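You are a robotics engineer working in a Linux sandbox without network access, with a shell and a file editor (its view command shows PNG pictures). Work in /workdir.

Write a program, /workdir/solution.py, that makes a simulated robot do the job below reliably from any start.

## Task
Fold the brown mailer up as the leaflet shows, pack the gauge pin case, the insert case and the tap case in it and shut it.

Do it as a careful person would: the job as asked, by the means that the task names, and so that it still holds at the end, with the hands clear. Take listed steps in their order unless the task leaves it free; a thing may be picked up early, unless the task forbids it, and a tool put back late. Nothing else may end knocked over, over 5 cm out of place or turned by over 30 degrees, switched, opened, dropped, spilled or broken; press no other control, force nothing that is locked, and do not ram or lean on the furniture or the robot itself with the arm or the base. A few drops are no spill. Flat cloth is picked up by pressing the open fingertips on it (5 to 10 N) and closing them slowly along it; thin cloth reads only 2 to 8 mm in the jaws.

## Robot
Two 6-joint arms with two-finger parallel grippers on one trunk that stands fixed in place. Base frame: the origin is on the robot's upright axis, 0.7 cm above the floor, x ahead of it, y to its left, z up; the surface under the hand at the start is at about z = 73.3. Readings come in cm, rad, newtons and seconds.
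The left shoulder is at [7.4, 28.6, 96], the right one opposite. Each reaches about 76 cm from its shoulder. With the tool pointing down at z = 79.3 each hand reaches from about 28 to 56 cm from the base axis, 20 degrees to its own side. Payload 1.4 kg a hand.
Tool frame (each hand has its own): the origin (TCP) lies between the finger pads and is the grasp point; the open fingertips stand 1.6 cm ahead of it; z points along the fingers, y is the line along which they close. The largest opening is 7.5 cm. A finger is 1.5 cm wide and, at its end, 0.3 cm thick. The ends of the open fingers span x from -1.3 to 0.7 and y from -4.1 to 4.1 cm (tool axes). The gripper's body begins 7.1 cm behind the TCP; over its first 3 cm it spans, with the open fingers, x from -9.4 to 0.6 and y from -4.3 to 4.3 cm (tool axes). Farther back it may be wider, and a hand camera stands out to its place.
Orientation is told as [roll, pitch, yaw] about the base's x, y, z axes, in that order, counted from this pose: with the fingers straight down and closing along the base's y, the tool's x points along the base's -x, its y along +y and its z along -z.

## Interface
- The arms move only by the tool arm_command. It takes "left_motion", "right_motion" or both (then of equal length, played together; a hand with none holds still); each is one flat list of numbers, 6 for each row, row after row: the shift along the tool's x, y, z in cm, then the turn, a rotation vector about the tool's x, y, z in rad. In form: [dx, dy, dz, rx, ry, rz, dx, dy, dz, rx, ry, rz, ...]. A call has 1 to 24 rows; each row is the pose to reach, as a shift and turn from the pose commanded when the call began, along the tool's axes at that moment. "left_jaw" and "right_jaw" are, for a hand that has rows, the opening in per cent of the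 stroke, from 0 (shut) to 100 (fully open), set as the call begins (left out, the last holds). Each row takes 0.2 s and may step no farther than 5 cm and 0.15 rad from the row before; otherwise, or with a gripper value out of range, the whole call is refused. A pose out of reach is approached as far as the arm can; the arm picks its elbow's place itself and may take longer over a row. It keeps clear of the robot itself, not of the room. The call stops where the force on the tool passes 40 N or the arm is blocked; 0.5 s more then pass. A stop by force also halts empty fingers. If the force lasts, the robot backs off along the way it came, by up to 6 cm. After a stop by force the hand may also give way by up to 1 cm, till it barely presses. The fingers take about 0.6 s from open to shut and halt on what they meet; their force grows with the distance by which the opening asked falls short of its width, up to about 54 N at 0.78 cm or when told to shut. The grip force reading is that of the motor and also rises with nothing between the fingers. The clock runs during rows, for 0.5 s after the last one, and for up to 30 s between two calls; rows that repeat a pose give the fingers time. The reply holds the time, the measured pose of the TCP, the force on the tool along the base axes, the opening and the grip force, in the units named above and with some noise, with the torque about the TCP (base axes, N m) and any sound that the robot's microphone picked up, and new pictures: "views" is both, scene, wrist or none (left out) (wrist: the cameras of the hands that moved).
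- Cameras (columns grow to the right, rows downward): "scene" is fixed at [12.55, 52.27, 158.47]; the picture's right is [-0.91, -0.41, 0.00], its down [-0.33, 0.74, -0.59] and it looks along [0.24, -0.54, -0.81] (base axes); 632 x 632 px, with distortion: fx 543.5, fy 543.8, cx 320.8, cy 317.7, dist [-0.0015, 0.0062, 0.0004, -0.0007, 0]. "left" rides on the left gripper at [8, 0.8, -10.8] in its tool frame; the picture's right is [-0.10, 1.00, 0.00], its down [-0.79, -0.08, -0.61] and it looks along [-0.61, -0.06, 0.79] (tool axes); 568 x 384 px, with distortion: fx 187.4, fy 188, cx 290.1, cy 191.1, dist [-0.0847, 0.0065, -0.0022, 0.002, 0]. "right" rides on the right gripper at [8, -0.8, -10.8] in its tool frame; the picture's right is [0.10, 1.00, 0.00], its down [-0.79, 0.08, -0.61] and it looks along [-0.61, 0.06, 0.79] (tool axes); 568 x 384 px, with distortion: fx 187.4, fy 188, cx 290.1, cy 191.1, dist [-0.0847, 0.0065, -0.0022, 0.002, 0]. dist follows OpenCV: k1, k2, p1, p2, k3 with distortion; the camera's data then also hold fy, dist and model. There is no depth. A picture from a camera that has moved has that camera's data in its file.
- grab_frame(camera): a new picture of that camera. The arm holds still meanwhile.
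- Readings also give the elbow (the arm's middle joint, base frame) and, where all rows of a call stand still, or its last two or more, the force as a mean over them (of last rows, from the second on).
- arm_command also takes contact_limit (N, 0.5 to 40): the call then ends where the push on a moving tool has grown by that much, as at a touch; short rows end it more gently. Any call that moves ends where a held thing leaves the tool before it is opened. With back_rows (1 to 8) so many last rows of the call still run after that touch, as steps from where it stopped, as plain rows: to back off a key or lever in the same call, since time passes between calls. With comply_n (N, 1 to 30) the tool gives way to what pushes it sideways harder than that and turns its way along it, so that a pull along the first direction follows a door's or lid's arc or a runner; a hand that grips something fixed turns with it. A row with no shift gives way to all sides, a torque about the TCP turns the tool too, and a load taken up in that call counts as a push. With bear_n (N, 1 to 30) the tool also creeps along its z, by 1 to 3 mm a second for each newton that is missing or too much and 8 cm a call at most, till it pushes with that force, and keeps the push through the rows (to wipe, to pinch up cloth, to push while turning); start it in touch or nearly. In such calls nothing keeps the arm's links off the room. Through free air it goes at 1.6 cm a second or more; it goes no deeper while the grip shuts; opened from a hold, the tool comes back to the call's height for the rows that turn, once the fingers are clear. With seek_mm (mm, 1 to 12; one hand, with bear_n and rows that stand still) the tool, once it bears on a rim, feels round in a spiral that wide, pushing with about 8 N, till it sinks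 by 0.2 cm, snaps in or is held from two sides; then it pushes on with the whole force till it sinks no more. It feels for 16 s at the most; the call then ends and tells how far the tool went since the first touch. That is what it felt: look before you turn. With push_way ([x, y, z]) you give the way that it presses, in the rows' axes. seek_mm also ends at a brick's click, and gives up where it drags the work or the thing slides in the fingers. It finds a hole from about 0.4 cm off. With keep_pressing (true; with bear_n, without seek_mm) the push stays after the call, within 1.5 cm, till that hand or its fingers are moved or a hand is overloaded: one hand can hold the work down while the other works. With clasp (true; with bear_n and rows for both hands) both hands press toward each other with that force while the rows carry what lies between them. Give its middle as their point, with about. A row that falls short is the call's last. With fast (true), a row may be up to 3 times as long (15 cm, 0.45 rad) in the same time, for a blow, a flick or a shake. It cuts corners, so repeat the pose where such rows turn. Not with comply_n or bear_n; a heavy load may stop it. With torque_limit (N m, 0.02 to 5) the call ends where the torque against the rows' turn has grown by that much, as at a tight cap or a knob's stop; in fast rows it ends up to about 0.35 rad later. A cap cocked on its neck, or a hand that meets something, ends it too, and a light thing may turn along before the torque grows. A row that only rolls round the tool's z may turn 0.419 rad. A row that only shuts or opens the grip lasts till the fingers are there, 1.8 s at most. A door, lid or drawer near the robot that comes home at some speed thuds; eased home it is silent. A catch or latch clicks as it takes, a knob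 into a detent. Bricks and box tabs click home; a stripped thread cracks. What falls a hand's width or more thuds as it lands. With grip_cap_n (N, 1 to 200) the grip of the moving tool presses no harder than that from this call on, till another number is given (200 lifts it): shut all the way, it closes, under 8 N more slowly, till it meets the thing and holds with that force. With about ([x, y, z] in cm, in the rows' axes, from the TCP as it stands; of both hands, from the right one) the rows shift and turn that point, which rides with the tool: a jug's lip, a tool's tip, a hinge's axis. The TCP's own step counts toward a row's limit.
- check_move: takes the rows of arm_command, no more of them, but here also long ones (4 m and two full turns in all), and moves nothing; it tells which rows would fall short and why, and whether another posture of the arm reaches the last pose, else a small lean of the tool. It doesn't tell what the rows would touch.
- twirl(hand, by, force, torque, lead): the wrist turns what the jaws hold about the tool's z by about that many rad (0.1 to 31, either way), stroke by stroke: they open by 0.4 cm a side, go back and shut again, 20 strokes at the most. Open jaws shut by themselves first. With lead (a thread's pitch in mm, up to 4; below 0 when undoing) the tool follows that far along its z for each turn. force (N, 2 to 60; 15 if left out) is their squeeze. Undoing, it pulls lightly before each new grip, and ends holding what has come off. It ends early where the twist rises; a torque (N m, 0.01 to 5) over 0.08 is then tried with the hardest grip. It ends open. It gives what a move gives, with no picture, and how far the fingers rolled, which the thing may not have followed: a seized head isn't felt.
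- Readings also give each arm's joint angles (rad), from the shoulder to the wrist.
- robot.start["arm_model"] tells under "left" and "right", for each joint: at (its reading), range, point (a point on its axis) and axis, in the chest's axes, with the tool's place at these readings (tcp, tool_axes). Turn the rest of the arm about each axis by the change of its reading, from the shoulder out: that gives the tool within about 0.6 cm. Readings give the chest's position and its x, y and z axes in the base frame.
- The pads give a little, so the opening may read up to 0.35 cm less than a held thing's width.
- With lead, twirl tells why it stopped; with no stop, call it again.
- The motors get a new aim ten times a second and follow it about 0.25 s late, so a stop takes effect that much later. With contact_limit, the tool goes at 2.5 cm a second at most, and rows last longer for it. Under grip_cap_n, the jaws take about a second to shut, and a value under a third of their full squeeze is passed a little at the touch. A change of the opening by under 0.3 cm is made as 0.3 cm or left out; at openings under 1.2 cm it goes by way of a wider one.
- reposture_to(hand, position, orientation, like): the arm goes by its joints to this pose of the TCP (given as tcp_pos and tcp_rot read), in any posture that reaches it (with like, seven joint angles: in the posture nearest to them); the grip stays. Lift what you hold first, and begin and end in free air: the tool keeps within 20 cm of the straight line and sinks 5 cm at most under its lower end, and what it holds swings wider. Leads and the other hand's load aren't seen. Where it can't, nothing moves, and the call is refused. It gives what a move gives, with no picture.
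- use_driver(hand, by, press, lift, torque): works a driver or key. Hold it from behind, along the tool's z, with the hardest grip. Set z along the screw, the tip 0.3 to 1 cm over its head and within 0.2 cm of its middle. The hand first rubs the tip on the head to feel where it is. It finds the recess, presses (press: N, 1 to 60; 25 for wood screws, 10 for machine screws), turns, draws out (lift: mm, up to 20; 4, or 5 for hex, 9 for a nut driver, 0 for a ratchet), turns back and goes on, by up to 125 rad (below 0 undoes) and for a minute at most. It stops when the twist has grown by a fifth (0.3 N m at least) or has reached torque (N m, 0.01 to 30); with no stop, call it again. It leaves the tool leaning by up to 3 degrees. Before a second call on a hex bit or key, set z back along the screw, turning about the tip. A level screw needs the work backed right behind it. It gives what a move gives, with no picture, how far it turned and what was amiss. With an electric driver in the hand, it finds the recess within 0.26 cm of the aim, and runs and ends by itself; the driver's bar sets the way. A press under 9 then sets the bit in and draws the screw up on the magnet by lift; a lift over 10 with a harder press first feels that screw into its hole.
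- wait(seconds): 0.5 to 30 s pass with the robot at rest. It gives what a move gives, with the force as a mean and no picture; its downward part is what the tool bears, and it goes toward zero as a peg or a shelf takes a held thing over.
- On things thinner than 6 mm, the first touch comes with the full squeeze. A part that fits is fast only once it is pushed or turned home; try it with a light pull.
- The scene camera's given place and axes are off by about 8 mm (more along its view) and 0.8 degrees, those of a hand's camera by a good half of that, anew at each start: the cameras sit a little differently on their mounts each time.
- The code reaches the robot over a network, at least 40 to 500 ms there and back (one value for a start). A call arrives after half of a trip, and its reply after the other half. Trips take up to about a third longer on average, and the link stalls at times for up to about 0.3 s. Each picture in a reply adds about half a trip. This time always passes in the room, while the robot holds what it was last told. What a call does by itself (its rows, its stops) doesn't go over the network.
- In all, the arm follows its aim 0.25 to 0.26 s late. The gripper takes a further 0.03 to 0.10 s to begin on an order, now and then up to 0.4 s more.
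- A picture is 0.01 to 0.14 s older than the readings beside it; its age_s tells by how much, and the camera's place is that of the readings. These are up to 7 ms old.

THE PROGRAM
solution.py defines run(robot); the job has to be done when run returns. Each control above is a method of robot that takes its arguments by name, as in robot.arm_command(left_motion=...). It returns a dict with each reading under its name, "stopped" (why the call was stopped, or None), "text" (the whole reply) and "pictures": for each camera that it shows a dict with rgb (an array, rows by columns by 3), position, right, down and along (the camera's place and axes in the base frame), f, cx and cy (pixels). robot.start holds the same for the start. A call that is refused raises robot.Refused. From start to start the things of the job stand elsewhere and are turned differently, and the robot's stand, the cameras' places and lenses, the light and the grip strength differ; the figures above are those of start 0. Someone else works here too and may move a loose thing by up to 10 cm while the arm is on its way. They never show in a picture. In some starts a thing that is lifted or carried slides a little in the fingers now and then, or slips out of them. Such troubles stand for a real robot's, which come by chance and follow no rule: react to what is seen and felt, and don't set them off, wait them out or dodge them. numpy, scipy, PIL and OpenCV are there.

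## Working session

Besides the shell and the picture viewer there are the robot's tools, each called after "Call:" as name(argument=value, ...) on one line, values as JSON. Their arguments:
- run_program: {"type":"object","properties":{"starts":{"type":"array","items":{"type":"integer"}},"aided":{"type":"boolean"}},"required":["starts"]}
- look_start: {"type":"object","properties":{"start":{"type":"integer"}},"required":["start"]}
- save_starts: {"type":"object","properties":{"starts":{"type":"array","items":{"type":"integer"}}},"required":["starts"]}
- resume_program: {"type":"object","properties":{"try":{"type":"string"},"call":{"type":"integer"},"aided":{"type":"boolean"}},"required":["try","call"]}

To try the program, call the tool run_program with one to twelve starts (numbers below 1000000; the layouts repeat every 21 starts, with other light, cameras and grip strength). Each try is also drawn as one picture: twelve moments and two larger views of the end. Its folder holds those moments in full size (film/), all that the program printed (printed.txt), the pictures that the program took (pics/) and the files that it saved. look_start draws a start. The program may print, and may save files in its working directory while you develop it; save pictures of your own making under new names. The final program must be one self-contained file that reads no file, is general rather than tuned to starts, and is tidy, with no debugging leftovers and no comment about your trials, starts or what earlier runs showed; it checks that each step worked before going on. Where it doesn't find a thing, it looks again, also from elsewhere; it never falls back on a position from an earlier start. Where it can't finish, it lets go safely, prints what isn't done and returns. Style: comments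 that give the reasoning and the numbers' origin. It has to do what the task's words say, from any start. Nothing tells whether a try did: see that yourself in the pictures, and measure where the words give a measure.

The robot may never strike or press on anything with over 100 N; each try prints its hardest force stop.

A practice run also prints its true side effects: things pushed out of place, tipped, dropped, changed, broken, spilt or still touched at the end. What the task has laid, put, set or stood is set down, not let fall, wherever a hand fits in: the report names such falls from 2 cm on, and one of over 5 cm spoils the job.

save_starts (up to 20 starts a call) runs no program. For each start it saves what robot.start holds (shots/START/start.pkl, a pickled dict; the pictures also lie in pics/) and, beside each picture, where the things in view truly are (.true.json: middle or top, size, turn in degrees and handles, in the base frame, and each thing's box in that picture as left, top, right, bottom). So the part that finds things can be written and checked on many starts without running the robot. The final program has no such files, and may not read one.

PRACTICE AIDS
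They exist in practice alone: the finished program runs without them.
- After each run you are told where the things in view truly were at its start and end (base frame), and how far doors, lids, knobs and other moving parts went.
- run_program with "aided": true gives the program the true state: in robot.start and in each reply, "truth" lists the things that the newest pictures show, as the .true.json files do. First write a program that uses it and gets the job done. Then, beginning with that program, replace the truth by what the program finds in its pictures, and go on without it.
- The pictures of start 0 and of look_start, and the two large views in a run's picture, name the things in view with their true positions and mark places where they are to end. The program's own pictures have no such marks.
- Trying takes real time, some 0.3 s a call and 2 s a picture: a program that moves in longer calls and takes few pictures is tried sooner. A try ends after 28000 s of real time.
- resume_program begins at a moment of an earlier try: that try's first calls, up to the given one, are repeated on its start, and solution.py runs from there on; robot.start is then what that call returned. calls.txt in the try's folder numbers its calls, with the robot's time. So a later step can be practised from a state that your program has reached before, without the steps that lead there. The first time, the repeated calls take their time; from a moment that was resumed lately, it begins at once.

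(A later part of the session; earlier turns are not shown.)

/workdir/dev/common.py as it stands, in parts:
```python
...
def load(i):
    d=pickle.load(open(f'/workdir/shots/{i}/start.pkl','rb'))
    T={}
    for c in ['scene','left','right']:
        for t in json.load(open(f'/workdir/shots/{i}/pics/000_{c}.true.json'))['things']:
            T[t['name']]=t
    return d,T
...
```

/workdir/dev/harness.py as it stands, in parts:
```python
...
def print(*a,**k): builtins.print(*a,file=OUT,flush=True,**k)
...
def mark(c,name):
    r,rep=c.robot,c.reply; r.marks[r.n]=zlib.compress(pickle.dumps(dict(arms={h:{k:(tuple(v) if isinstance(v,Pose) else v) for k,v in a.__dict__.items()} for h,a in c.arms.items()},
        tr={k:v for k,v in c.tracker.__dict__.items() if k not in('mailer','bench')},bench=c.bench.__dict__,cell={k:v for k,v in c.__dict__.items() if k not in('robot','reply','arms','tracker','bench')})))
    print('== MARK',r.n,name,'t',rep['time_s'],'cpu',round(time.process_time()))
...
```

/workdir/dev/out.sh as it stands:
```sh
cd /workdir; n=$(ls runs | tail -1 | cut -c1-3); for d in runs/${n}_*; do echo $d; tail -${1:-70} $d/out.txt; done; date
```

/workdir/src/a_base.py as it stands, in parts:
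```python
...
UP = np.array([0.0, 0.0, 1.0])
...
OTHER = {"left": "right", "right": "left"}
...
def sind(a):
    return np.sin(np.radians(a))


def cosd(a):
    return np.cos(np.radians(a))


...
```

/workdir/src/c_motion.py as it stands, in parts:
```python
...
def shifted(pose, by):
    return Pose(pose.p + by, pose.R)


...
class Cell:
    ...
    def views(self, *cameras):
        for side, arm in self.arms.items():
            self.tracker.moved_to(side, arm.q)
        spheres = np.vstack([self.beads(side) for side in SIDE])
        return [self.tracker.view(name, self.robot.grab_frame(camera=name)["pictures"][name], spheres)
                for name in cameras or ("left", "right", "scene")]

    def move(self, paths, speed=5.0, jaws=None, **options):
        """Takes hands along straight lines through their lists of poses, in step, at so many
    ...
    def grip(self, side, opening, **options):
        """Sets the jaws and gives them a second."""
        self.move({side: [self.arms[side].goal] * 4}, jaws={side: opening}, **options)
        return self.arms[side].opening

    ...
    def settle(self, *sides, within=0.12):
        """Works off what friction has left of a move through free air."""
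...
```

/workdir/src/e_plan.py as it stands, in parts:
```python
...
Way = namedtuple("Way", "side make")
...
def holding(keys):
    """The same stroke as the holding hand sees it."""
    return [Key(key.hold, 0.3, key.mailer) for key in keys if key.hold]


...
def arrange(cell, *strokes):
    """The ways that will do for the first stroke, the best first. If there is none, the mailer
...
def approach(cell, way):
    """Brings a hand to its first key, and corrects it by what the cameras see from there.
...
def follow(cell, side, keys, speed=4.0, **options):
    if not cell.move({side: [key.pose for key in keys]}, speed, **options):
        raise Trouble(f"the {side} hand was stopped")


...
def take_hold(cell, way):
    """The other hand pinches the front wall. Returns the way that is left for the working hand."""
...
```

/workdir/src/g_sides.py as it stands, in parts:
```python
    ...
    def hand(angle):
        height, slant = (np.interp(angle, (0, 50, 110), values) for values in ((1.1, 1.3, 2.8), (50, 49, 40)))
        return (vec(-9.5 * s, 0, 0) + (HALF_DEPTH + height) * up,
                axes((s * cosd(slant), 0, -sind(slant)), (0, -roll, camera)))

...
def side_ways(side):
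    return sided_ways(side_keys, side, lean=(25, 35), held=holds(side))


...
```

```bash
cd /workdir; cat src/f_walls.py src/g_sides.py; cat dev/harness.py dev/mk.py dev/dry.py dev/o.sh dev/pics.py dev/zoom.py dev/x8.py dev/x9.py dev/x5.py
```

```text
# ------------------------------------------------------------------ the front and back walls

# A crease that is held folded for DWELL seconds keeps about 0.65 of what lay beyond its first
# 15 degrees. So a wall stays upright only after a fold to some 150 degrees.
ELASTIC, KEPT, DWELL = 15.0, 0.65, 15.0


def rest_after(angle):
    return KEPT * max(angle - ELASTIC, 0)


def crease_moment(angle, length):
    """What it takes (N cm) to fold a crease on at this angle; felt at the wrist on the front wall."""
    return length * np.interp(angle, (0, ELASTIC, 180), (0, 0.65, 1.8))


def expect_rest(cell, folded):
    cell.tracker.assume({name: max(rest_after(angle), cell.mailer.angles[name])
                         for name, angle in folded.angles.items() if angle > cell.mailer.angles[name] + 5}, 8)


def pry_keys(mailer, along, camera, lean, top=62):
    """Raises the front wall's free edge. One open finger presses the floor down near the crease,
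    the other squeezes against the cut edge, and the hand rolls over the first."""
    outward, beside, inside = vec(0, -1, 0), vec(camera, 0, 0), 0.8

    def key(roll, press, outer, lift=0.0):
        """outer is the part of the press that the outer finger bears."""
        angle = max(roll + np.degrees(np.arcsin(inside * sind(roll) / HEIGHT)), mailer.angles["front wall"])
        opening = inside * cosd(roll) + HEIGHT * cosd(angle - roll)
        half = opening / 2 * (cosd(roll) * outward + sind(roll) * UP)
        tip = vec(along, inside - HALF_DEPTH, lift + HALF_CARD + 0.25 * sind(max(roll, 0)) + 0.55 * sind(lean))
        fingers = cosd(lean) * (sind(roll) * outward - cosd(roll) * UP) - sind(lean) * beside
        return Key(mailer.pose(tip + half, fingers, beside, -press * UP, np.cross(half, UP) * (press - 2 * outer)),
                   opening + 0.9 * (roll < 0), mailer.bent({"front wall": angle}))

    # At -2.4 degrees one fingertip is on the card and the other on the bench. Both slide a little as
    # the jaws shut, which evens out their load. 22 N then keep the inner one from sliding on.
    return [key(-2.4, 0, 0, 1.5), key(-2.4, 0, 0), key(-2.4, 18, 6), key(0, 22, 0),
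            *(key(roll, 22, -2.5) for roll in np.linspace(4, top, 5))]


def pry(cell, way):
    side = way.side
    keys = approach(cell, way)
    follow(cell, side, keys[1:3]); hand(cell,side,'press')
    cell.grip(side, 0, grip_cap_n=16); hand(cell,side,f'squeeze {cell.reply[side+"_grasp_force"]}')
    follow(cell, side, keys[3:], 6); hand(cell,side,'top')
    cell.wait(DWELL); snap(cell,'top',side)
    # Rolled back this far, the outer finger lets the wall spring back without pressing it down.
    cell.move({side: [keys[-3].pose]}, 8, {side: STROKE})
    withdraw(cell, side, 3)
    expect_rest(cell, keys[-1].mailer)


def twist_keys(mailer, name, grasp, start, yielding=0, top=154):
    """Folds a pinched wall over, pressing down so that the bench takes the crease's moment."""
    keys = []
    for angle in np.linspace(start, top, 7):
        shape = mailer.bent({grasp.panel: -yielding * max(angle - 90, 0) / (top - 90), name: angle})
        keys.append(Key(grasp_pose(shape, grasp, 0, 8, crease_moment(angle, 19) / 6), 0.3, shape))
    shape = mailer.bent({name: 88})
    return keys + [Key(grasp_pose(shape, grasp, back), 2.6, shape) for back in (0, 4)]


def front_keys(mailer, along, slant, camera, least=30):
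    grasp = Grasp("front wall", along, slant, camera)
    shape = mailer.bent({"front wall": max(mailer.angles["front wall"], least)})
    return [Key(grasp_pose(shape, grasp, back), 2.0, shape) for back in (4, 0)] \
        + twist_keys(mailer, "front wall", grasp, shape.angles["front wall"])


def twist(cell, side, keys):
    follow(cell, side, keys[:-2], 6)
    cell.wait(DWELL); hand(cell,side,'top'); snap(cell,'top',OTHER[side],side)
    cell.move({side: [shifted(key.pose, 0) for key in (keys[-4], keys[-2])]}, 7)
    withdraw(cell, side, 4, 2.6)
    cell.tracker.expect(keys[-1].mailer, 2)
    expect_rest(cell, keys[-3].mailer)


def raise_front_wall(cell):
    folds = ways(front_keys, slant=(75, 60, 90, 45), along=(-5, 5), camera=(-1, 1))
    angle = cell.mailer.angles["front wall"]
    if angle < 25:
        way = arrange(cell, ways(pry_keys, lean=(0, 12), along=(-5, 5), camera=(-1, 1)), folds)[0]; print('  pry',way.side,way.make.keywords)
        stand_by(cell, OTHER[way.side], way.make(cell.mailer))
        pry(cell, way)
        look(cell, shift=2, creases={"front wall": (0, 60)})
    else:
        way = arrange(cell, folds)[0]; print('  fold',way.side,way.make.keywords)
        stand_by(cell, OTHER[way.side], way.make(cell.mailer))
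        keys = approach(cell, way)
        follow(cell, way.side, keys[1:2]); hand(cell,way.side,'in')
        pinch(cell, way.side)
        twist(cell, way.side, keys[2:])
        cell.tracker.assume({f"{side} front ear": -15 for side in SIDE}, 10)
        look(cell, shift=2, creases={"front wall": (angle - 5, 105)})
    tell(cell,f'{cell.match:.2f}')


def front_grasp(holder, slant=60):
    """With the front wall toward the robot, each hand holds it at its own end and leans its own way."""
    return Grasp("front wall", -5.0 * SIDE[holder], slant, -SIDE[holder])


FRONT_CREASE = vec(0, -HALF_DEPTH, 0)
SAG = 42.0   # by up to so much the front crease opens under the weight of the rest of the blank


def tipped(mailer, tilt, lift=0.0, **angles):
    return mailer.bent({name + " wall": angle for name, angle in angles.items()}).tilted((tilt, 0, 0), FRONT_CREASE, lift)


def back_keys(mailer, side, tilt, yielding, held):
    """The holder lifts the mailer by its front wall, which gives the other hand room to pinch a back
    ear: the lid leaves nothing else to take that wall by. The ear may yield at the end."""
    grasp = Grasp(side + " back ear", -12.5 * SIDE[side], 42, -SIDE[side])
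    rest = mailer.angles["back wall"]
    shown = tipped(mailer, tilt - rest, 5, front=mailer.angles["front wall"] - SAG)
    down = tipped(mailer, 45 - rest, front=min(85 - rest, mailer.angles["front wall"]))
    keys = [Key(grasp_pose(shape, grasp, back), opening, shape, grasp_pose(shape, held))
            for shape, back, opening in ((shown, 8, 3.5), (shown, 0, 3.5), (down, 0, 0.3))]
    for share in (0.3, 0.6, 0.85):
        shape = tipped(mailer, (45 - rest) * (1 - share), back=rest + (60 - rest) * share)
        keys.append(Key(grasp_pose(shape, grasp, 0, 1.5, 2 * HALF_DEPTH), 0.3, shape))
    return hold_keys(mailer, held) + keys + twist_keys(mailer, "back wall", grasp, 60, yielding)


def back_ways():
    return [way for side, s in SIDE.items() for way in ways(
        partial(back_keys, side=side), [side], yielding=(30, 45), tilt=(25, 35),
        held=[Grasp("front wall", 3.0 * s, slant, camera) for slant in (60, 80) for camera in (-s, s)])]


def hold_up(cell, holder, key):
    """Lifts the mailer by its front wall, and sees how far the rest of it sags."""
    follow(cell, holder, holding([key]))
    cell.settle(holder, within=0.3); hand(cell,holder,'tipped')
    cell.tracker.expect(key.mailer, 0.5)
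    cell.tracker.assume({"front wall": key.mailer.angles["front wall"]})
    shapes = [tipped(key.mailer, more, front=key.mailer.angles["front wall"] + more) for more in range(-30, 31, 3)]
    hanging = cell.tracker.likeliest(cell.views(), shapes, ~CARRIED["front wall"]); tell(cell,f"hanging {hanging.angles['front wall']:.0f}")
    cell.tracker.expect(hanging, 0.5)
    cell.tracker.assume({name: hanging.angles[name] for name in ("front wall", "back wall", "lid")}, 4)


def raise_back_wall(cell):
    way = arrange(cell, back_ways())[0]; print('  back',way.side,way.make.keywords)
    side, holder = way.side, OTHER[way.side]
    keys = take_hold(cell, way).make(cell.mailer)
    hold_up(cell, holder, keys[0])
    look(cell, shift=1.5); tell(cell,f'tipped {cell.match:.2f}')
    reach = approach(cell, Way(side, lambda mailer: [
        Key(riding(key.pose, side + " back ear", key.mailer, mailer), key.opening, mailer) for key in keys[:2]]))
    tell(cell,f'near {cell.match:.2f}')
    follow(cell, side, reach[1:]); hand(cell,side,'in')
    pinch(cell, side)
    cell.move({side: [keys[2].pose], holder: [keys[2].hold]})
    cell.tracker.expect(keys[2].mailer, 1)
    cell.tracker.assume({"front wall": keys[3].mailer.angles["front wall"]})
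    withdraw(cell, holder, 4, 2.6)
    stand_by(cell, holder, keys); snap(cell,'alone',holder,side)
    twist(cell, side, keys[3:])
    cell.tracker.assume({f"{side} back ear": -8 for side in SIDE}, 10)
    cell.tracker.assume({"lid": 0}, 6)
    look(cell, shift=2, creases={"back wall": (40, 105)})
    tell(cell,f'{cell.match:.2f}')


# ------------------------------------------------------------------ the ears and side walls

def holds(side):
    """Where the other hand may hold the front wall, well away from the working one."""
    s = SIDE[side]
    return [Grasp("front wall", 5.0 * s, slant, camera * s) for slant, camera in ((60, 1), (45, 1), (110, -1))]


def sided_ways(make, side, **choices):
    return ways(partial(make, side=side), [side], **choices)


def hem_keys(mailer, flap, hand, top):
    """Folds a flap far over with little load on the rest of the mailer. With the jaws open, one
    finger sweeps it past the upright and moves in over it; the jaws then shut on flap and parent,
    till the flap stands at `top` degrees. hand(angle) gives the point of the crease that the
    finger circles and, in the floor's axes, the hand's axes."""
    parent, outward = PANELS[flap][:2]
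    opening, inward, start = 5.3, 2.7, mailer.angles[flap]
    gap = inward * np.tan(np.radians(180 - top)) + 2 * HALF_CARD

    def key(out, over, angle, jaws=opening, back=0.0):
        """out and over place the leading finger's pad, at the corner that is 0.35 ahead of its tip."""
        at, R = hand(angle)
        R = mailer.R @ R
        leading = R[:, 1] * np.sign(R[:, 1] @ mailer.frames[parent][1][:, 2])
        tip = mailer.point(at + (out + 0.35) * outward + over * UP, parent) - jaws / 2 * leading - back * R[:, 2]
        return Key(Pose(tip, R), jaws, mailer.bent({flap: max(angle, start)}))

    behind = min(5 * sind(start), 0) - 1.4
    keys = [key(4.2, behind, 0, back=3), key(4.2, behind, 0)]
    keys += [key(reach * cosd(angle), reach * sind(angle) - 0.4, angle) for angle, reach in ((30, 4), (60, 3.7), (90, 3.3))]
    keys += [key(-inward, 2.9, 130), key(-inward, gap - HALF_CARD, top, gap), key(-inward, 2.9, 130)]
    return keys + [key(1.5, 2.9, 90), key(3, 2.9, 90, back=4)]


def hem(cell, way):
    side = way.side
    keys = approach(cell, way)
    follow(cell, side, keys[1:-4])
    cell.settle(side, within=0.25); hand(cell,side,'over')
    follow(cell, side, keys[-4:-3], 1, jaws={side: keys[-4].opening}, grip_cap_n=15)
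    cell.wait(DWELL); hand(cell,side,'squeezed'); snap(cell,'squeezed',side)
    follow(cell, side, keys[-3:], 6, jaws={side: keys[-1].opening})
    expect_rest(cell, keys[-4].mailer)


def with_hold(keys, mailer, held):
    """The holder keeps the front wall square."""
    return hold_keys(mailer, held) + [key._replace(hold=grasp_pose(key.mailer.bent({"front wall": 90}), held)) for key in keys]


def ear_keys(mailer, side, wall, camera, roll, held):
    """The sweep goes by the ear's lower corner. Pushed higher up, the ear would tip its wall over
    and jam on the side wall."""
    s, up = SIDE[side], PANELS[wall + " wall"].outward

    def hand(angle):
        height, slant = (np.interp(angle, (0, 50, 110), values) for values in ((1.1, 1.3, 2.8), (50, 49, 40)))
        return (vec(-9.5 * s, 0, 0) + (HALF_DEPTH + height) * up,
                axes((s * cosd(slant), 0, -sind(slant)), (0, -roll, camera)))

    return with_hold(hem_keys(mailer, f"{side} {wall} ear", hand, 148), mailer, held)


def ear_ways(side, wall):
    return sided_ways(partial(ear_keys, wall=wall), side, camera=(1, -1), roll=(0, 0.15), held=holds(side))


def side_keys(mailer, side, lean, held):
    """The holder rolls the mailer so that a finger gets under the inner wall. That finger lifts the
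    outer wall against the ears, rolls the inner wall over them and pushes it down; the jaws then
    squeeze the two walls together."""
    s = SIDE[side]
    names = [f"{side} {name}" for name in ("outer wall", "wall top", "inner wall")]

    def key(shape, tip, steep, opening=0.0, press=0.0):
        """The tip is that of the leading finger."""
        fingers = cosd(lean) * vec(s * cosd(steep), 0, -sind(steep)) + vec(0, sind(lean), 0)
        return Key(mailer.pose(tip - [s * opening / 2, 0, 0], fingers, (0, -1, 0), -press * UP), opening, shape)

    def pushing(outer, roll, steep, opening=0.0, press=0.0):
        shape = mailer.bent(dict(zip(names, (outer, roll / 2, roll / 2))))
        return key(shape, (shape.point((-19.3 * s, -1, -0.4), names[2]) - mailer.p) @ mailer.R, steep, opening, press)

    rolled = mailer.tilted((0, 9 * s, 0), (HALF_WIDTH * s, 0, 0))
    done = mailer.bent(dict.fromkeys(names, 90))
    keys = [key(rolled, vec(-24.5 * s, -1, 1.8), 38), key(rolled, vec(-19 * s, -1, 1.3), 38)]
    keys += [pushing(outer, outer / 3, max(38, 0.9 * outer)) for outer in (18, 36, 54, 72, 90)]
    keys += [pushing(90, roll, 90, 4.5, press) for roll, press in ((65, 1), (90, 4), (115, 5))]
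    keys += [key(done, vec(s * (opening - 10.05), -1, z), 90, opening, 6)
             for z, opening in ((3.6, 4.5), (2.9, 3.0), (2.2, 1.8), (1.3, 1.1))]
    keys += [key(done, vec(s * (3.0 / 2 - 9.45), -1, z), 90, 3.0) for z in (2, 8.5)]
    return with_hold(keys, mailer, held)


def side_ways(side):
    return sided_ways(side_keys, side, lean=(25, 35), held=holds(side))


def later_strokes():
    return [options for side in SIDE for options in (ear_ways(side, "front"), ear_ways(side, "back"), side_ways(side))]


def let_go(cell, side):
    withdraw(cell, side, 4, 2.6)


def fold_ear(cell, side, wall):
    way = arrange(cell, ear_ways(side, wall), *later_strokes())[0]; print('  ear',side,way.make.keywords)
    hem(cell, take_hold(cell, way))
    let_go(cell, OTHER[side])
    cell.tracker.assume({name: cell.mailer.angles[name] for name in ("front wall", "back wall")})
    look(cell, shift=1.5, creases={f"{side} {wall} ear": (-20, 120)}); tell(cell,f'{cell.match:.2f}')


def fold_side(cell, side):
    way = arrange(cell, side_ways(side))[0]; print('  side',side,way.make.keywords)
    holder = OTHER[side]
    keys = take_hold(cell, way).make(cell.mailer)
    approach(cell, Way(side, lambda mailer: keys))
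    follow(cell, holder, holding(keys)[:1])
    cell.settle(holder, within=0.2)
    follow(cell, side, keys[1:2])
    cell.move({side: [keys[2].pose], holder: [keys[2].hold]}, 4)
    follow(cell, side, keys[3:7]); hand(cell,side); snap(cell,'up',side)
    follow(cell, side, keys[7:8], 8, jaws={side: keys[7].opening}); hand(cell,side); snap(cell,'open',side)
    follow(cell, side, keys[8:-6]); hand(cell,side); snap(cell,'rolled',side)
    for key in keys[-6:-2]:
        follow(cell, side, [key], 1.5, jaws={side: key.opening}, grip_cap_n=25); hand(cell,side); snap(cell,f'down {cell.reply[side+"_grasp_force"]}',side)
    mark(cell,'down')
    follow(cell, side, keys[-2:-1], 2, jaws={side: keys[-1].opening}); snap(cell,'loose',side)
    follow(cell, side, keys[-1:])
    let_go(cell, holder)
    cell.tracker.assume({name: keys[-1].mailer.angles[name] for name in CREASES if "wall" in name})
    look(cell, shift=1.5); tell(cell,f'{cell.match:.2f}')

import pickle,builtins,base64,traceback,zlib,time
np.set_printoptions(precision=2,suppress=True,linewidth=200)
OUT=open('out.txt','w')
def print(*a,**k): builtins.print(*a,file=OUT,flush=True,**k)
def short(n): return ''.join(w[0] for w in n.split()).upper() if n!='lid' else 'LID'
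class Spy:
    def __init__(s,r): s.r=r; s.start=r.start; s.Refused=r.Refused; s.log=[dict(r.start)]; s.n=globals().get('CALL',0); s.cell=None; s.marks={}; s.T={}; s.eat(r.start)
    def eat(s,d):
        for t in d.get('truth') or []: s.T[t['name'].replace('brown mailer ','')]=dict(t,n=s.n)
    def __getattr__(s,name):
        def f(**k):
            d=getattr(s.r,name)(**k); s.n+=1; s.eat(d); e=dict(d); e['n']=s.n
            if name=='grab_frame': e={**{a:b for a,b in s.cell.reply.items() if a!='pictures'},**e}; e['x']=s.cell.tracker.x.copy(); e['P']=s.cell.tracker.P.astype(float)
            e['pictures']={n:{**p,'rgb':cv2.imencode('.jpg',p['rgb'][...,::-1],[1,96,cv2.IMWRITE_JPEG_SAMPLING_FACTOR,cv2.IMWRITE_JPEG_SAMPLING_FACTOR_444])[1]} for n,p in (d.get('pictures') or {}).items()}
            s.log.append(e)
            odd=[l for l in d['text'].split('\n') if l and not l.startswith(('left_','right_','left j','right j','time','chest','stop','gripper_'))]
            if name=='arm_command' and (odd or d['stopped']): print('  !!',s.n,d['stopped'],*[o[:200] for o in odd])
            return d
        return f
import sys,types
sys.modules['solmod']=types.ModuleType('solmod'); Case.__module__='solmod'; sys.modules['solmod'].Case=Case
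def mark(c,name):
    r,rep=c.robot,c.reply; r.marks[r.n]=zlib.compress(pickle.dumps(dict(arms={h:{k:(tuple(v) if isinstance(v,Pose) else v) for k,v in a.__dict__.items()} for h,a in c.arms.items()},
        tr={k:v for k,v in c.tracker.__dict__.items() if k not in('mailer','bench')},bench=c.bench.__dict__,cell={k:v for k,v in c.__dict__.items() if k not in('robot','reply','arms','tracker','bench')})))
    print('== MARK',r.n,name,'t',rep['time_s'],'cpu',round(time.process_time()))
def restore(c,blob):
    S=pickle.loads(zlib.decompress(blob))
    for h,a in S['arms'].items(): c.arms[h].__dict__.update({k:(Pose(*v) if isinstance(v,tuple) else v) for k,v in a.items()})
    c.tracker.__dict__.update(S['tr']); c.bench.__dict__.update(S['bench']); c.__dict__.update(S['cell']); c.tracker.refresh()
def tell(c,tag=''):
    T=c.robot.T; m=T.get('brown mailer',{}); M=c.mailer
    print('  >>',c.robot.n,tag,M.p.round(1),round(np.degrees(M.place[2])),'|',*m.get('centre',[]),m.get('yaw'),m.get('tilt'),' '.join(f"{short(n)}={M.angles[n]:.0f}/{T.get(n,{}).get('now',np.nan):.0f}"+('?' if T.get(n,{}).get('n',-9)<c.robot.n-3 else '') for n in CREASES if abs(T.get(n,{}).get('now',0))>=3 or abs(M.angles[n])>=3))
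def hand(c,h,tag=''):
    M=c.mailer; p=c.pose(h); g=c.arms[h].goal
    print('   ',c.robot.n,h[0],tag,'at',((p.p-M.p)@M.R).round(1),'err',((p.p-g.p)@M.R).round(1),np.degrees(turn_of(p.R@g.R.T)@M.R).round(0),'F',(c.arms[h].force@M.R).round(0),'T',(np.array(c.reply[h+'_torque'])@M.R*100).round(0),'w',c.arms[h].opening)
def snap(c,tag='',*cams):
    c.views(*(cams or ['scene'])); tell(c,tag)
def run(robot):
    global CELL
    spy=Spy(robot); CELL=c=spy.cell=Cell(spy)
    if 'STATE' in globals(): restore(c,base64.b64decode(STATE)); c.take(robot.start)
    try: main(c); mark(c,'end')
    except Exception: print(*[l for l in traceback.format_exc().split("\n") if l.strip()[:1] not in "~^"][-7:],sep="\n")
    finally: pickle.dump(spy.log,open('log.pkl','wb')); pickle.dump(spy.marks,open('marks.pkl','wb'))
_fit=Tracker.fit
def _spyfit(t,views,*a,**k):
    r=_fit(t,views,*a,**k)
    for v in views:
        if hasattr(v,'entry'): e=visible_edges(t.mailer,v); v.entry['edges']=(e.uv.astype(np.float32),e.silhouette)
    return r
Tracker.fit=_spyfit
_views=Cell.views
def _spyviews(c,*a):
    V=_views(c,*a)
    for v,e in zip(V,c.robot.log[-len(V):]): v.entry=e
    return V
Cell.views=_spyviews
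# usage: mk.py exp.py [run call]  -> solution.py = src + harness + exp (+ state of that mark)
import sys,glob,pickle,base64
s=''.join(open(f).read() for f in sorted(glob.glob('../src/[a-y]_*.py')))+open('harness.py').read()
if len(sys.argv)>2:
    r=sys.argv[2].split('_'); d=glob.glob(f'../runs/{int(r[0]):03d}_start'+(r[1] if r[1:] else '*'))[0]
    s+=f"CALL={sys.argv[3]}\nSTATE={base64.b64encode(pickle.load(open(d+'/marks.pkl','rb'))[int(sys.argv[3])])}\n"
open('../solution.py','w').write(s+open(sys.argv[1]).read())
# kinematic dry run of solution.py with pictures rendered from the model: dry.py start
import runpy,sys,os,pickle,numpy as np
from common import load
d,T=load(int(sys.argv[1])); os.chdir('/workdir/tmp'); g={'__name__':'sol'}; exec(compile(open('/workdir/solution.py').read(),'solution.py','exec'),g); globals().update({k:v for k,v in g.items() if k!='print'})
class Dry:
    Refused=RuntimeError
    def __init__(s):
        s.start=s.d=d; m=T['brown mailer']; s.m=Mailer(vec(*m['centre']),turn(np.radians(m['yaw'])*UP)); s.c=Cell(s)
        if 'STATE' in g:
            restore(s.c,base64.b64decode(STATE)); s.m=s.c.mailer
        s.P={h:a.told for h,a in s.c.arms.items()}; s.start=s.arm_command()
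    def arm_command(s,**k):
        e=s.d=dict(s.d,stopped=None,text=''); e['time_s']+=.5+.2*max([0]+[len(k.get(h+'_motion',[]))//6 for h in SIDE])
        if k: e['pictures']={}
        for h in SIDE:
            p,R=s.P[h][:2]
            if h+'_motion' in k:
                m=np.array(k[h+'_motion'][-6:]); Q=R@turn(m[3:]); p,R=p-TIP*R[:,2]+R@m[:3]+TIP*Q[:,2],Q; s.P[h]=Pose(p,R)
            q=joints_for(h,p,R)[0]; q=np.clip(np.delete(e[h+'_joint angles'],2),q-LAG,q+LAG); p,R=chain(h,q)[:2]
            e[h+'_joint angles']=np.insert(q,2,0); e[h+'_tcp_pos']=p-TIP*R[:,2]; e[h+'_tcp_rot']=Rotation.from_matrix(R@FINGERS_DOWN).as_euler('xyz')
            if h+'_jaw' in k: e[h+'_gripper_width']=max(.26,k[h+'_jaw']*.075)
        return e
    def wait(s,**k): return s.d
    def grab_frame(s,camera):
        if hasattr(g['CELL'],'free'): s.m=g['CELL'].mailer; s.c.tracker=g['CELL'].tracker
        v=View(camera,d['pictures'][camera]); v.q=np.delete(s.d.get(camera+'_joint angles',np.zeros(7)),2); s.c.tracker.aim(v)
        uv=np.stack(np.meshgrid(np.arange(.5,v.light.shape[1],2),np.arange(.5,v.light.shape[0],2)),-1)
        hit=np.isfinite(card_hits(s.m,v.p,v.rays(uv).reshape(-1,3))[0]).reshape(uv.shape[:2]); im=cv2.resize(np.uint8(np.where(hit[...,None],[180,155,120],[165,165,165])),None,fx=2,fy=2)
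        if camera in SIDE:
            a=chain(camera,v.q+s.c.tracker.offset(camera))
            for sg in (1,-1): cv2.fillConvexPoly(im,cv2.convexHull(np.int32(16*v.project(a.p+((vec((0.55,0.03,0),(0.55,0.2,0),(0.6,0.65,-2.4),(-2.8,0,-2.4),(-0.7,0,-0.15))+[0,s.d[camera+'_gripper_width']/2,0])*[1,sg,1])@a.R.T))),(30,30,30),cv2.LINE_AA,4)
        return dict(pictures={camera:{**d['pictures'][camera],'rgb':im}},text='',stopped=None)
def real(t):
    v=t.view('scene',d['pictures']['scene'],np.vstack([arm_beads(h,np.delete(d[h+'_joint angles'],2),7.5)+[0,0,0,2] for h in SIDE])); return v
def rw(t,h):
    k=t.posture[h]; t.posture[h]=np.delete(d[h+'_joint angles'],2); v=t.view(h,d['pictures'][h],np.vstack([arm_beads(h,np.delete(d[h+'_joint angles'],2),7.5) for h in SIDE])); t.posture[h]=k; return v
_e,_l=g['find_bench_edge'],g['find_leaflet']
g['find_bench_edge']=lambda t,V:_e(t,[real(t)]+[rw(t,h) for h in SIDE]); g['find_leaflet']=lambda c,v:_l(c,real(c.tracker))
def fc(c,V,n):
    if n not in c.cases: c.cases[n]=Case(vec(*T[n]['centre'][:2],c.bench.z),np.radians(T[n]['yaw'])) if n in T else Case(vec(45,45 if 'ins' in n else -45,c.bench.z),0)
    c.obstacles[n]=case_beads(n,c.cases[n]); return True
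g['find_case']=fc
g['Tracker'].scan_crease=lambda *a:None
run(Dry())
sh /workdir/dev/out.sh ${1:-70} | sed -E 's/ [LR][FB]E=[-0-9]+\/(-[0-9]+|nan)\??//g; s/ [A-Z]+=-?[0-5]\/-?[0-5]\??( |$)/\1/g; s/\[[^]]*\] -?[0-9]+ \|/|/; s/Grasp\(panel=.front wall., //; s/ T \[[^]]*\]//; s/ +/ /g' | cut -c1-200
# usage: pics.py run[_start] cols scale n n n ...  (call numbers; suffix o = overlay of the state believed after that look)
exec(open('env.py').read())
r=sys.argv[1].split('_'); d=glob.glob(f'../runs/{int(r[0]):03d}_start'+(r[1] if r[1:] else '*'))[0]; L=pickle.load(open(d+'/log.pkl','rb')); ims=[]; k=float(sys.argv[3])
for a in sys.argv[4:]:
    e=[e for e in L if e.get('n')==int(a)][0]
    for n,p in e['pictures'].items():
        im=cv2.imdecode(p['rgb'],1)[...,::-1]; im=(255*(im/255)**.8).astype('uint8')
        for u,s in zip(*e.get('edges',((),()))): cv2.circle(im,tuple(np.round(u).astype(int)),0 if n=='scene' else 1,(255,0,0) if s else (0,0,255),-1)
        if n=='scene':
            v=View(n,{**p,'rgb':im}); x=e['x'][Tracker.AT['place']]; u=v.project(vec(x[0],x[1],79)); h=v.f[0]/norm(v.p-vec(x[0],x[1],79))*21; z=192/h
            im=cv2.warpAffine(im,np.array([[z,0,284-z*u[0]],[0,z,192-z*u[1]]]),(568,384),flags=cv2.INTER_CUBIC)
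        im=cv2.resize(im,None,fx=k,fy=k,interpolation=cv2.INTER_AREA); cv2.putText(im,a+n[0],(3,14),0,.5,(255,255,0)); ims.append(im)
sheet(ims,int(sys.argv[2]))
# usage: zoom.py run cols n n n  (crop round the fingertips)
exec(open('env.py').read())
r=sys.argv[1].split('_'); d=glob.glob(f'../runs/{int(r[0]):03d}_start'+(r[1] if r[1:] else '*'))[0]; L=pickle.load(open(d+'/log.pkl','rb')); ims=[]
for a in sys.argv[3:]:
    e=[e for e in L if e.get('n')==int(a)][0]
    for n,p in e['pictures'].items():
        im=cv2.imdecode(p['rgb'],1)[...,::-1]; im=(255*(im/255)**.7).astype('uint8')
        im=cv2.resize(im[130:260,195:385],None,fx=2.6,fy=2.6,interpolation=cv2.INTER_CUBIC); cv2.putText(im,a+n[0],(3,14),0,.5,(255,255,0)); ims.append(im)
sheet(ims,int(sys.argv[2]))
def main(c):
    for side in SIDE:
        for wall in ('front','back'):
            if c.mailer.angles[f'{side} {wall} ear']<70: fold_ear(c,side,wall); mark(c,'ear')
    for side in SIDE:
        if c.mailer.angles[f'{side} inner wall']<70: fold_side(c,side); mark(c,'side')
def main(c):
    fold_side(c,'left')
def main(c):
    if 'STATE' not in globals():
        survey(c); tell(c,'survey'); mark(c,'surveyed')
    for k in range(5):
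        if c.mailer.angles['front wall']>76: break
        raise_front_wall(c); mark(c,'front')
    raise_back_wall(c)
```

```bash
cd /workdir/dev; sh o.sh 40; ls ../runs | tail -5; ls ../runs/034_start3; cat ../runs/034_start3/calls.txt | tail -30 | cut -c1-250
```

```text
runs/034_start3
 side left {'side': 'left', 'lean': 25, 'held': along=5.0, slant=45, camera=1)}
 362 l at [-9.4 -0.7 9.5] err [-1.1 0.2 0.2] [-0. 1. -0.] F [-5. -4. -0.] w 0.0
 >> 363 up | 47.5 -3.4 74.2 -85.0 0 FW=77/92 BW=81/82 RFE=86/91 RBE=90/94 LFE=86/90 LBE=89/91 LOW=0/90 LIW=0/4
 364 l at [-10.2 -0.9 8.8] err [-1.2 0.1 0.7] [-0. 2. -1.] F [-6. -6. 2.] w 4.43
 >> 365 open | 47.5 -3.5 74.2 -85.0 0 FW=77/92 BW=81/82? RFE=86/91 RBE=90/94 LFE=86/90 LBE=89/91 LOW=0/90 LWT=0/29 LIW=0/12
 366 l at [-9.6 -0.8 6.1] err [-1.2 0.1 0.8] [-1. 2. -0.] F [-2. -1. 10.] w 4.43
 >> 367 rolled | 47.5 -3.5 74.2 -85.0 0 FW=77/92 BW=81/82? RFE=86/91 RBE=90/94 LFE=86/90 LBE=89/91 LOW=0/90 LWT=0/66 LIW=0/36
 368 l at [-8.1 -1.5 3. ] err [-0.5 -0.5 -0.6] [-2. 1. -1.] F [-3. -3. 3.] w 4.45
 >> 369 down 0.3 | 47.5 -3.4 74.2 -85.0 0 FW=77/91 BW=81/82 RFE=86/91 RBE=90/94 LFE=86/89 LBE=89/89 LOW=0/87 LWT=0/73 LIW=0/66
 370 l at [-9.1 -1.4 2. ] err [-0.7 -0.5 -1. ] [-3. 1. -1.] F [4. 3. 2.] w 3.17
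 >> 371 down 0.6 | 47.5 -3.4 74.2 -85.0 0 FW=77/91 BW=81/82 RFE=86/91 RBE=90/94 LFE=86/89 LBE=89/89 LOW=0/89 LWT=0/79 LIW=0/80
 !! 372 stopped in row 4 (left hand): the held thing left the tool; the commanded pose is now the measured one
 File "solution.py", line 1825, in main
 fold_side(c,'left')
 File "solution.py", line 1757, in fold_side
 follow(cell, side, [key], 1.5, jaws={side: key.opening}, grip_cap_n=25); hand(cell,side); snap(cell,f'down {cell.reply[side+"_grasp_force"]}',side)
 File "solution.py", line 1310, in follow
 raise Trouble(f"the {side} hand was stopped")
<run_path>.Trouble: the left hand was stopped
Mon Jan 4 02:28:13 UTC 2027
030_start3
031_start3
032_start3
033_start3
034_start3
calls.txt
film
film.png
log.pkl
marks.pkl
out.txt
pics
printed.txt
solution.py
343 585.1 s grab_frame
344 586.2 s arm_command
345 587.2 s arm_command
346 588.7 s arm_command
347 590.3 s arm_command
348 594.9 s arm_command
349 596.1 s arm_command
350 597.0 s arm_command
351 597.1 s grab_frame
352 597.2 s grab_frame
353 597.3 s grab_frame
354 598.1 s arm_command
355 599.1 s arm_command
356 600.0 s arm_command
357 601.2 s arm_command
358 602.2 s arm_command
359 603.8 s arm_command
360 605.8 s arm_command
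361 607.0 s arm_command
362 611.6 s arm_command
363 611.6 s grab_frame
364 612.7 s arm_command
365 612.8 s grab_frame
366 614.5 s arm_command
367 614.6 s grab_frame
368 616.8 s arm_command
369 616.9 s grab_frame
370 618.3 s arm_command
371 618.3 s grab_frame
372 620.2 s arm_command
```

```bash
cd /workdir; python3 - <<'E'
import json
T=json.load(open([f for f in __import__('glob').glob('shots/3/pics/*scene*.true.json')][0]))
for t in (T if isinstance(T,list) else T.get('things',T)): print(json.dumps(t)[:600])
E
```

```text
{"name": "brown mailer", "centre": [42.0, 0.8, 74.2], "size": [19.6, 10.8, 0.3], "yaw": -110.0, "tilt": 0, "foot_top_z": [74.1, 74.4], "box": [315, 283, 419, 366]}
{"name": "gauge pin case", "centre": [44.8, -24.6, 74.9], "size": [7.4, 4.4, 1.7], "yaw": -126.0, "tilt": 0, "foot_top_z": [74.1, 75.8], "box": [343, 226, 383, 253]}
{"name": "brown mailer inside", "top": [42.4, 0.6, 74.4], "size": [15.2, 8.1], "yaw": -110.0}
{"name": "insert case", "centre": [55.7, 45.8, 74.9], "size": [9.8, 4.0, 1.6], "yaw": -39.0, "tilt": 0, "foot_top_z": [74.1, 75.7], "box": [191, 510, 270, 591]}
{"name": "tap case", "centre": [61.0, -29.6, 74.9], "size": [10.4, 2.6, 1.6], "yaw": -155.0, "tilt": 0, "foot_top_z": [74.1, 75.7], "box": [262, 213, 313, 233]}
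{"name": "brown mailer front wall", "centre": [34.2, 3.6, 74.2], "moves": "turns", "axis": [0.34, 0.94, 0.0], "pivot": [36.9, 2.6, 74.2], "now": 0.0, "shut_open": [90.0, 0.0], "box": [378, 299, 450, 376]}
{"name": "brown mailer left front ear", "centre": [38.4, 14.7, 74.2], "handles": [[39.4, 16.3, 74.2]], "moves": "turns", "axis": [0.94, -0.34, 0.0], "pivot": [37.4, 12.6, 74.2], "now": -0.0, "shut_open": [90.0, 0.0], "box": [368, 364, 411, 394]}
{"name": "brown mailer right front ear", "centre": [30.3, -7.6, 74.2], "handles": [[30.0, -9.4, 74.2]], "moves": "turns", "axis": [-0.94, 0.34, 0.0], "pivot": [30.9, -5.3, 74.2], "now": -0.0, "shut_open": [90.0, 0.0], "box": [421, 285, 453, 307]}
{"name": "brown mailer left outer wall", "centre": [46.4, 12.8, 74.2], "moves": "turns", "axis": [0.94, -0.34, 0.0], "pivot": [45.4, 10.0, 74.2], "now": -0.0, "shut_open": [90.0, 0.0], "box": [297, 345, 377, 390]}
{"name": "brown mailer left wall top", "centre": [47.5, 15.8, 74.2], "moves": "turns", "axis": [0.94, -0.34, 0.0], "pivot": [47.4, 15.5, 74.2], "now": 0.0, "shut_open": [90.0, 0.0], "box": [298, 367, 360, 391]}
{"name": "brown mailer right outer wall", "centre": [37.7, -11.2, 74.2], "moves": "turns", "axis": [-0.94, 0.34, 0.0], "pivot": [38.7, -8.5, 74.2], "now": -0.0, "shut_open": [90.0, 0.0], "box": [364, 266, 431, 298]}
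{"name": "brown mailer left inner wall", "centre": [48.6, 18.8, 74.2], "handles": [[49.3, 20.7, 74.2]], "moves": "turns", "axis": [0.94, -0.34, 0.0], "pivot": [47.6, 16.1, 74.2], "now": 0.0, "shut_open": [90.0, 0.0], "box": [282, 370, 358, 416]}
{"name": "brown mailer right wall top", "centre": [36.6, -14.3, 74.2], "moves": "turns", "axis": [-0.94, 0.34, 0.0], "pivot": [36.7, -13.9, 74.2], "now": 0.0, "shut_open": [90.0, 0.0], "box": [377, 266, 429, 280]}
{"name": "brown mailer back wall", "centre": [49.8, -2.1, 74.2], "moves": "turns", "axis": [-0.34, -0.94, 0.0], "pivot": [47.1, -1.1, 74.2], "now": -0.0, "shut_open": [90.0, 0.0], "box": [284, 275, 362, 345]}
{"name": "brown mailer right inner wall", "centre": [35.5, -17.2, 74.2], "handles": [[34.8, -19.2, 74.2]], "moves": "turns", "axis": [-0.94, 0.34, 0.0], "pivot": [36.5, -14.6, 74.2], "now": 0.0, "shut_open": [90.0, 0.0], "box": [379, 252, 438, 279]}
{"name": "brown mailer left back ear", "centre": [53.7, 9.1, 74.2], "handles": [[54.0, 11.0, 74.2]], "moves": "turns", "axis": [0.94, -0.34, 0.0], "pivot": [53.1, 6.8, 74.2], "now": 0.0, "shut_open": [90.0, 0.0], "box": [279, 334, 314, 363]}
```

```bash
cd /workdir/dev; python3 pics.py 34_3 3 0.9 363 365 367 369 371 353
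```

```text
(no output)
```

View /workdir/tmp/a.png

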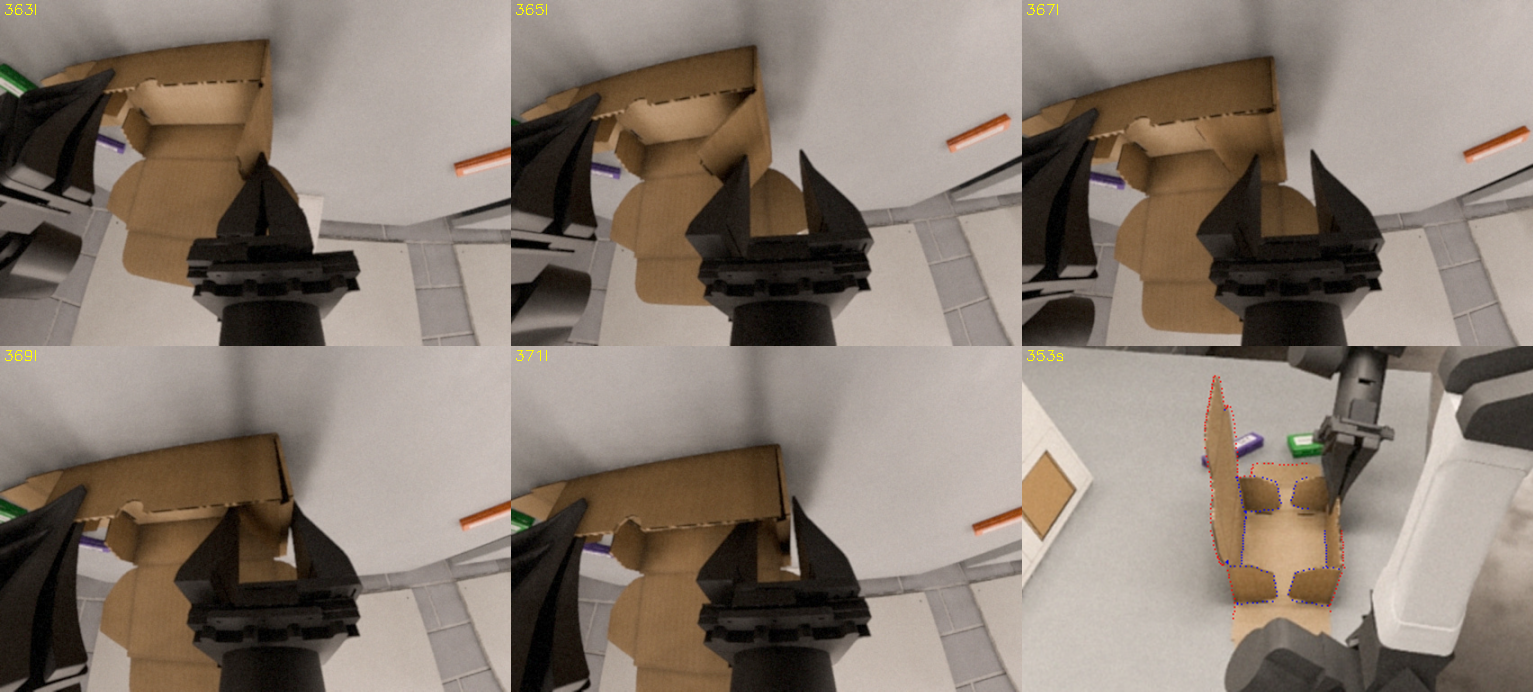

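```bash
cd /workdir/dev; cat > x9.py <<'E'
def tab(c,side,tag=''):
    c.views(side); T=c.robot.T
    o,t,i=[T[f'{side} {n}']['now'] for n in ('outer wall','wall top','inner wall')]
    x=9.8+5.8*cosd(o)+.7*cosd(o+t)+5.95*cosd(o+t+i); z=5.8*sind(o)+.7*sind(o+t)+5.95*sind(o+t+i)
    hand(c,side)
    print('  tab',c.robot.n,tag,o,t,i,f'x {x:.2f} z {z:.2f} grip',c.reply[side+'_grasp_force'],[T[n]['now'] for n in ('front wall','back wall',side+' front ear',side+' back ear')],T['brown mailer']['centre'],T['brown mailer']['yaw'],[c.robot.n-T[f'{side} {n}']['n'] for n in ('outer wall','wall top','inner wall')])
def main(cell):
    side='left'
    way = arrange(cell, side_ways(side))[0]
    holder = OTHER[side]
    keys = take_hold(cell, way).make(cell.mailer)
    approach(cell, Way(side, lambda mailer: keys))
    follow(cell, holder, holding(keys)[:1])
    cell.settle(holder, within=0.2)
    follow(cell, side, keys[1:2])
    cell.move({side: [keys[2].pose], holder: [keys[2].hold]}, 4)
    follow(cell, side, keys[3:7])
    follow(cell, side, keys[7:8], 8, jaws={side: keys[7].opening})
    follow(cell, side, keys[8:-6]); tab(cell,side); mark(cell,'rolled')
    for key in keys[-6:-4]:
        follow(cell, side, [key], 1.5, jaws={side: key.opening}, grip_cap_n=25); tab(cell,side)
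    mark(cell,'down')
    cell.move({side:[shifted(keys[-4].pose,-1.4*UP)]},2); tab(cell,side,'low')
    for w in (2.4,1.9,1.5,1.2,0.5):
        cell.grip(side,w,grip_cap_n=25); tab(cell,side,f'w {w}')
    mark(cell,'shut')
    for w in (1.5,2.5):
        cell.grip(side,w); tab(cell,side,f'w {w}')
E
python3 mk.py x9.py 32_3 332
```

```text
(no output)
```

Call:
resume_program(try="032_start3", call=332, aided=true)

```text
start 3: the program ran to its end; ended at 637 s after 57 calls; force stops 0; side effects: lot mailer front is still touched; lot mailer left inner is still touched; picture: runs/035_start3/film.png
truly, at the start (base frame, cm): brown mailer middle [42.0, 0.8, 74.2], turned -110.0 degrees; gauge pin case middle [44.8, -24.6, 74.9], turned -126.0 degrees; brown mailer inside top [42.4, 0.6, 74.4], turned -110.0 degrees; insert case middle [55.7, 45.8, 74.9], turned -39.0 degrees; tap case middle [61.0, -29.6, 74.9], turned -155.0 degrees; brown mailer front wall middle [34.2, 3.6, 74.2], turned to 0.0 degrees (shut 90.0, open 0.0); brown mailer left front ear middle [38.4, 14.7, 74.2], turned to -0.0 degrees (shut 90.0, open 0.0); brown mailer right front ear middle [30.3, -7.6, 74.2], turned to -0.0 degrees (shut 90.0, open 0.0); brown mailer left outer wall middle [46.4, 12.8, 74.2], turned to -0.0 degrees (shut 90.0, open 0.0); brown mailer left wall top middle [47.5, 15.8, 74.2], turned to 0.0 degrees (shut 90.0, open 0.0); brown mailer right outer wall middle [37.7, -11.2, 74.2], turned to -0.0 degrees (shut 90.0, open 0.0); brown mailer left inner wall middle [48.6, 18.8, 74.2], turned to 0.0 degrees (shut 90.0, open 0.0); brown mailer right wall top middle [36.6, -14.3, 74.2], turned to 0.0 degrees (shut 90.0, open 0.0); brown mailer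 back wall middle [49.8, -2.1, 74.2], turned to -0.0 degrees (shut 90.0, open 0.0); brown mailer right inner wall middle [35.5, -17.2, 74.2], turned to 0.0 degrees (shut 90.0, open 0.0); brown mailer left back ear middle [53.7, 9.1, 74.2], turned to 0.0 degrees (shut 90.0, open 0.0)
truly, at the end (base frame, cm): brown mailer middle [48.0, -2.4, 74.2], turned -87.0 degrees; gauge pin case middle [46.1, -30.6, 74.9], turned -163.0 degrees; insert case middle [55.7, 45.8, 74.9], turned -39.0 degrees; tap case middle [57.7, -27.4, 74.9], turned -129.0 degrees; brown mailer left front ear middle [44.4, 6.9, 77.0], turned to 89.5 degrees (shut 90.0, open 0.0); brown mailer left outer wall middle [47.4, 7.4, 77.2], turned to 89.3 degrees (shut 90.0, open 0.0); brown mailer left inner wall middle [47.4, 6.4, 77.5], turned to 103.5 degrees (shut 90.0, open 0.0); brown mailer right front ear middle [45.5, -12.0, 77.0], turned to 91.2 degrees (shut 90.0, open 0.0); brown mailer left wall top middle [47.4, 7.1, 80.2], turned to 67.9 degrees (shut 90.0, open 0.0); brown mailer left back ear middle [50.8, 7.3, 77.3], turned to 89.5 degrees (shut 90.0, open 0.0); brown mailer front wall middle [42.6, -2.7, 77.1], turned to 90.7 degrees (shut 90.0, open 0.0); brown mailer right outer wall middle [48.7, -15.1, 74.3], turned to 0.8 degrees (shut 90.0, open 0.0); brown mailer right back ear middle [51.9, -11.5, 77.3], turned to 93.5 degrees (shut 90.0, open 0.0); brown mailer right wall top middle [48.9, -18.4, 74.3], turned to -0.1 degrees (shut 90.0, open 0.0); brown mailer back wall middle [53.7, -2.1, 77.1], turned to 82.8 degrees (shut 90.0, open 0.0); brown mailer left lid wing middle [54.0, 8.8, 85.3], turned to 1.3 degrees (shut 90.0, open 0.0)
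truly, parts that move: brown mailer front wall turns from 90 (shut) to 0 (open) degrees: 0 at the start, 0 to 91.2 on the way, 90.7 at the end; brown mailer left front ear turns from 90 (shut) to 0 (open) degrees: -0 at the start, -0 to 90.2 on the way, 89.5 at the end; brown mailer right front ear turns from 90 (shut) to 0 (open) degrees: -0 at the start, -0 to 91.4 on the way, 91.2 at the end; brown mailer left outer wall turns from 90 (shut) to 0 (open) degrees: -0 at the start, -0 to 90.5 on the way, 89.3 at the end; brown mailer left wall top turns from 90 (shut) to 0 (open) degrees: 0 at the start, 0 to 76.5 on the way, 67.9 at the end; brown mailer right outer wall turns from 90 (shut) to 0 (open) degrees: -0 at the start, -0 to 8.6 on the way, 0.8 at the end; brown mailer left inner wall turns from 90 (shut) to 0 (open) degrees: 0 at the start, 0 to 110.8 on the way, 103.5 at the end; brown mailer right wall top turns from 90 (shut) to 0 (open) degrees: 0 at the start, -0.1 to 0 on the way, -0.1 at the end
```

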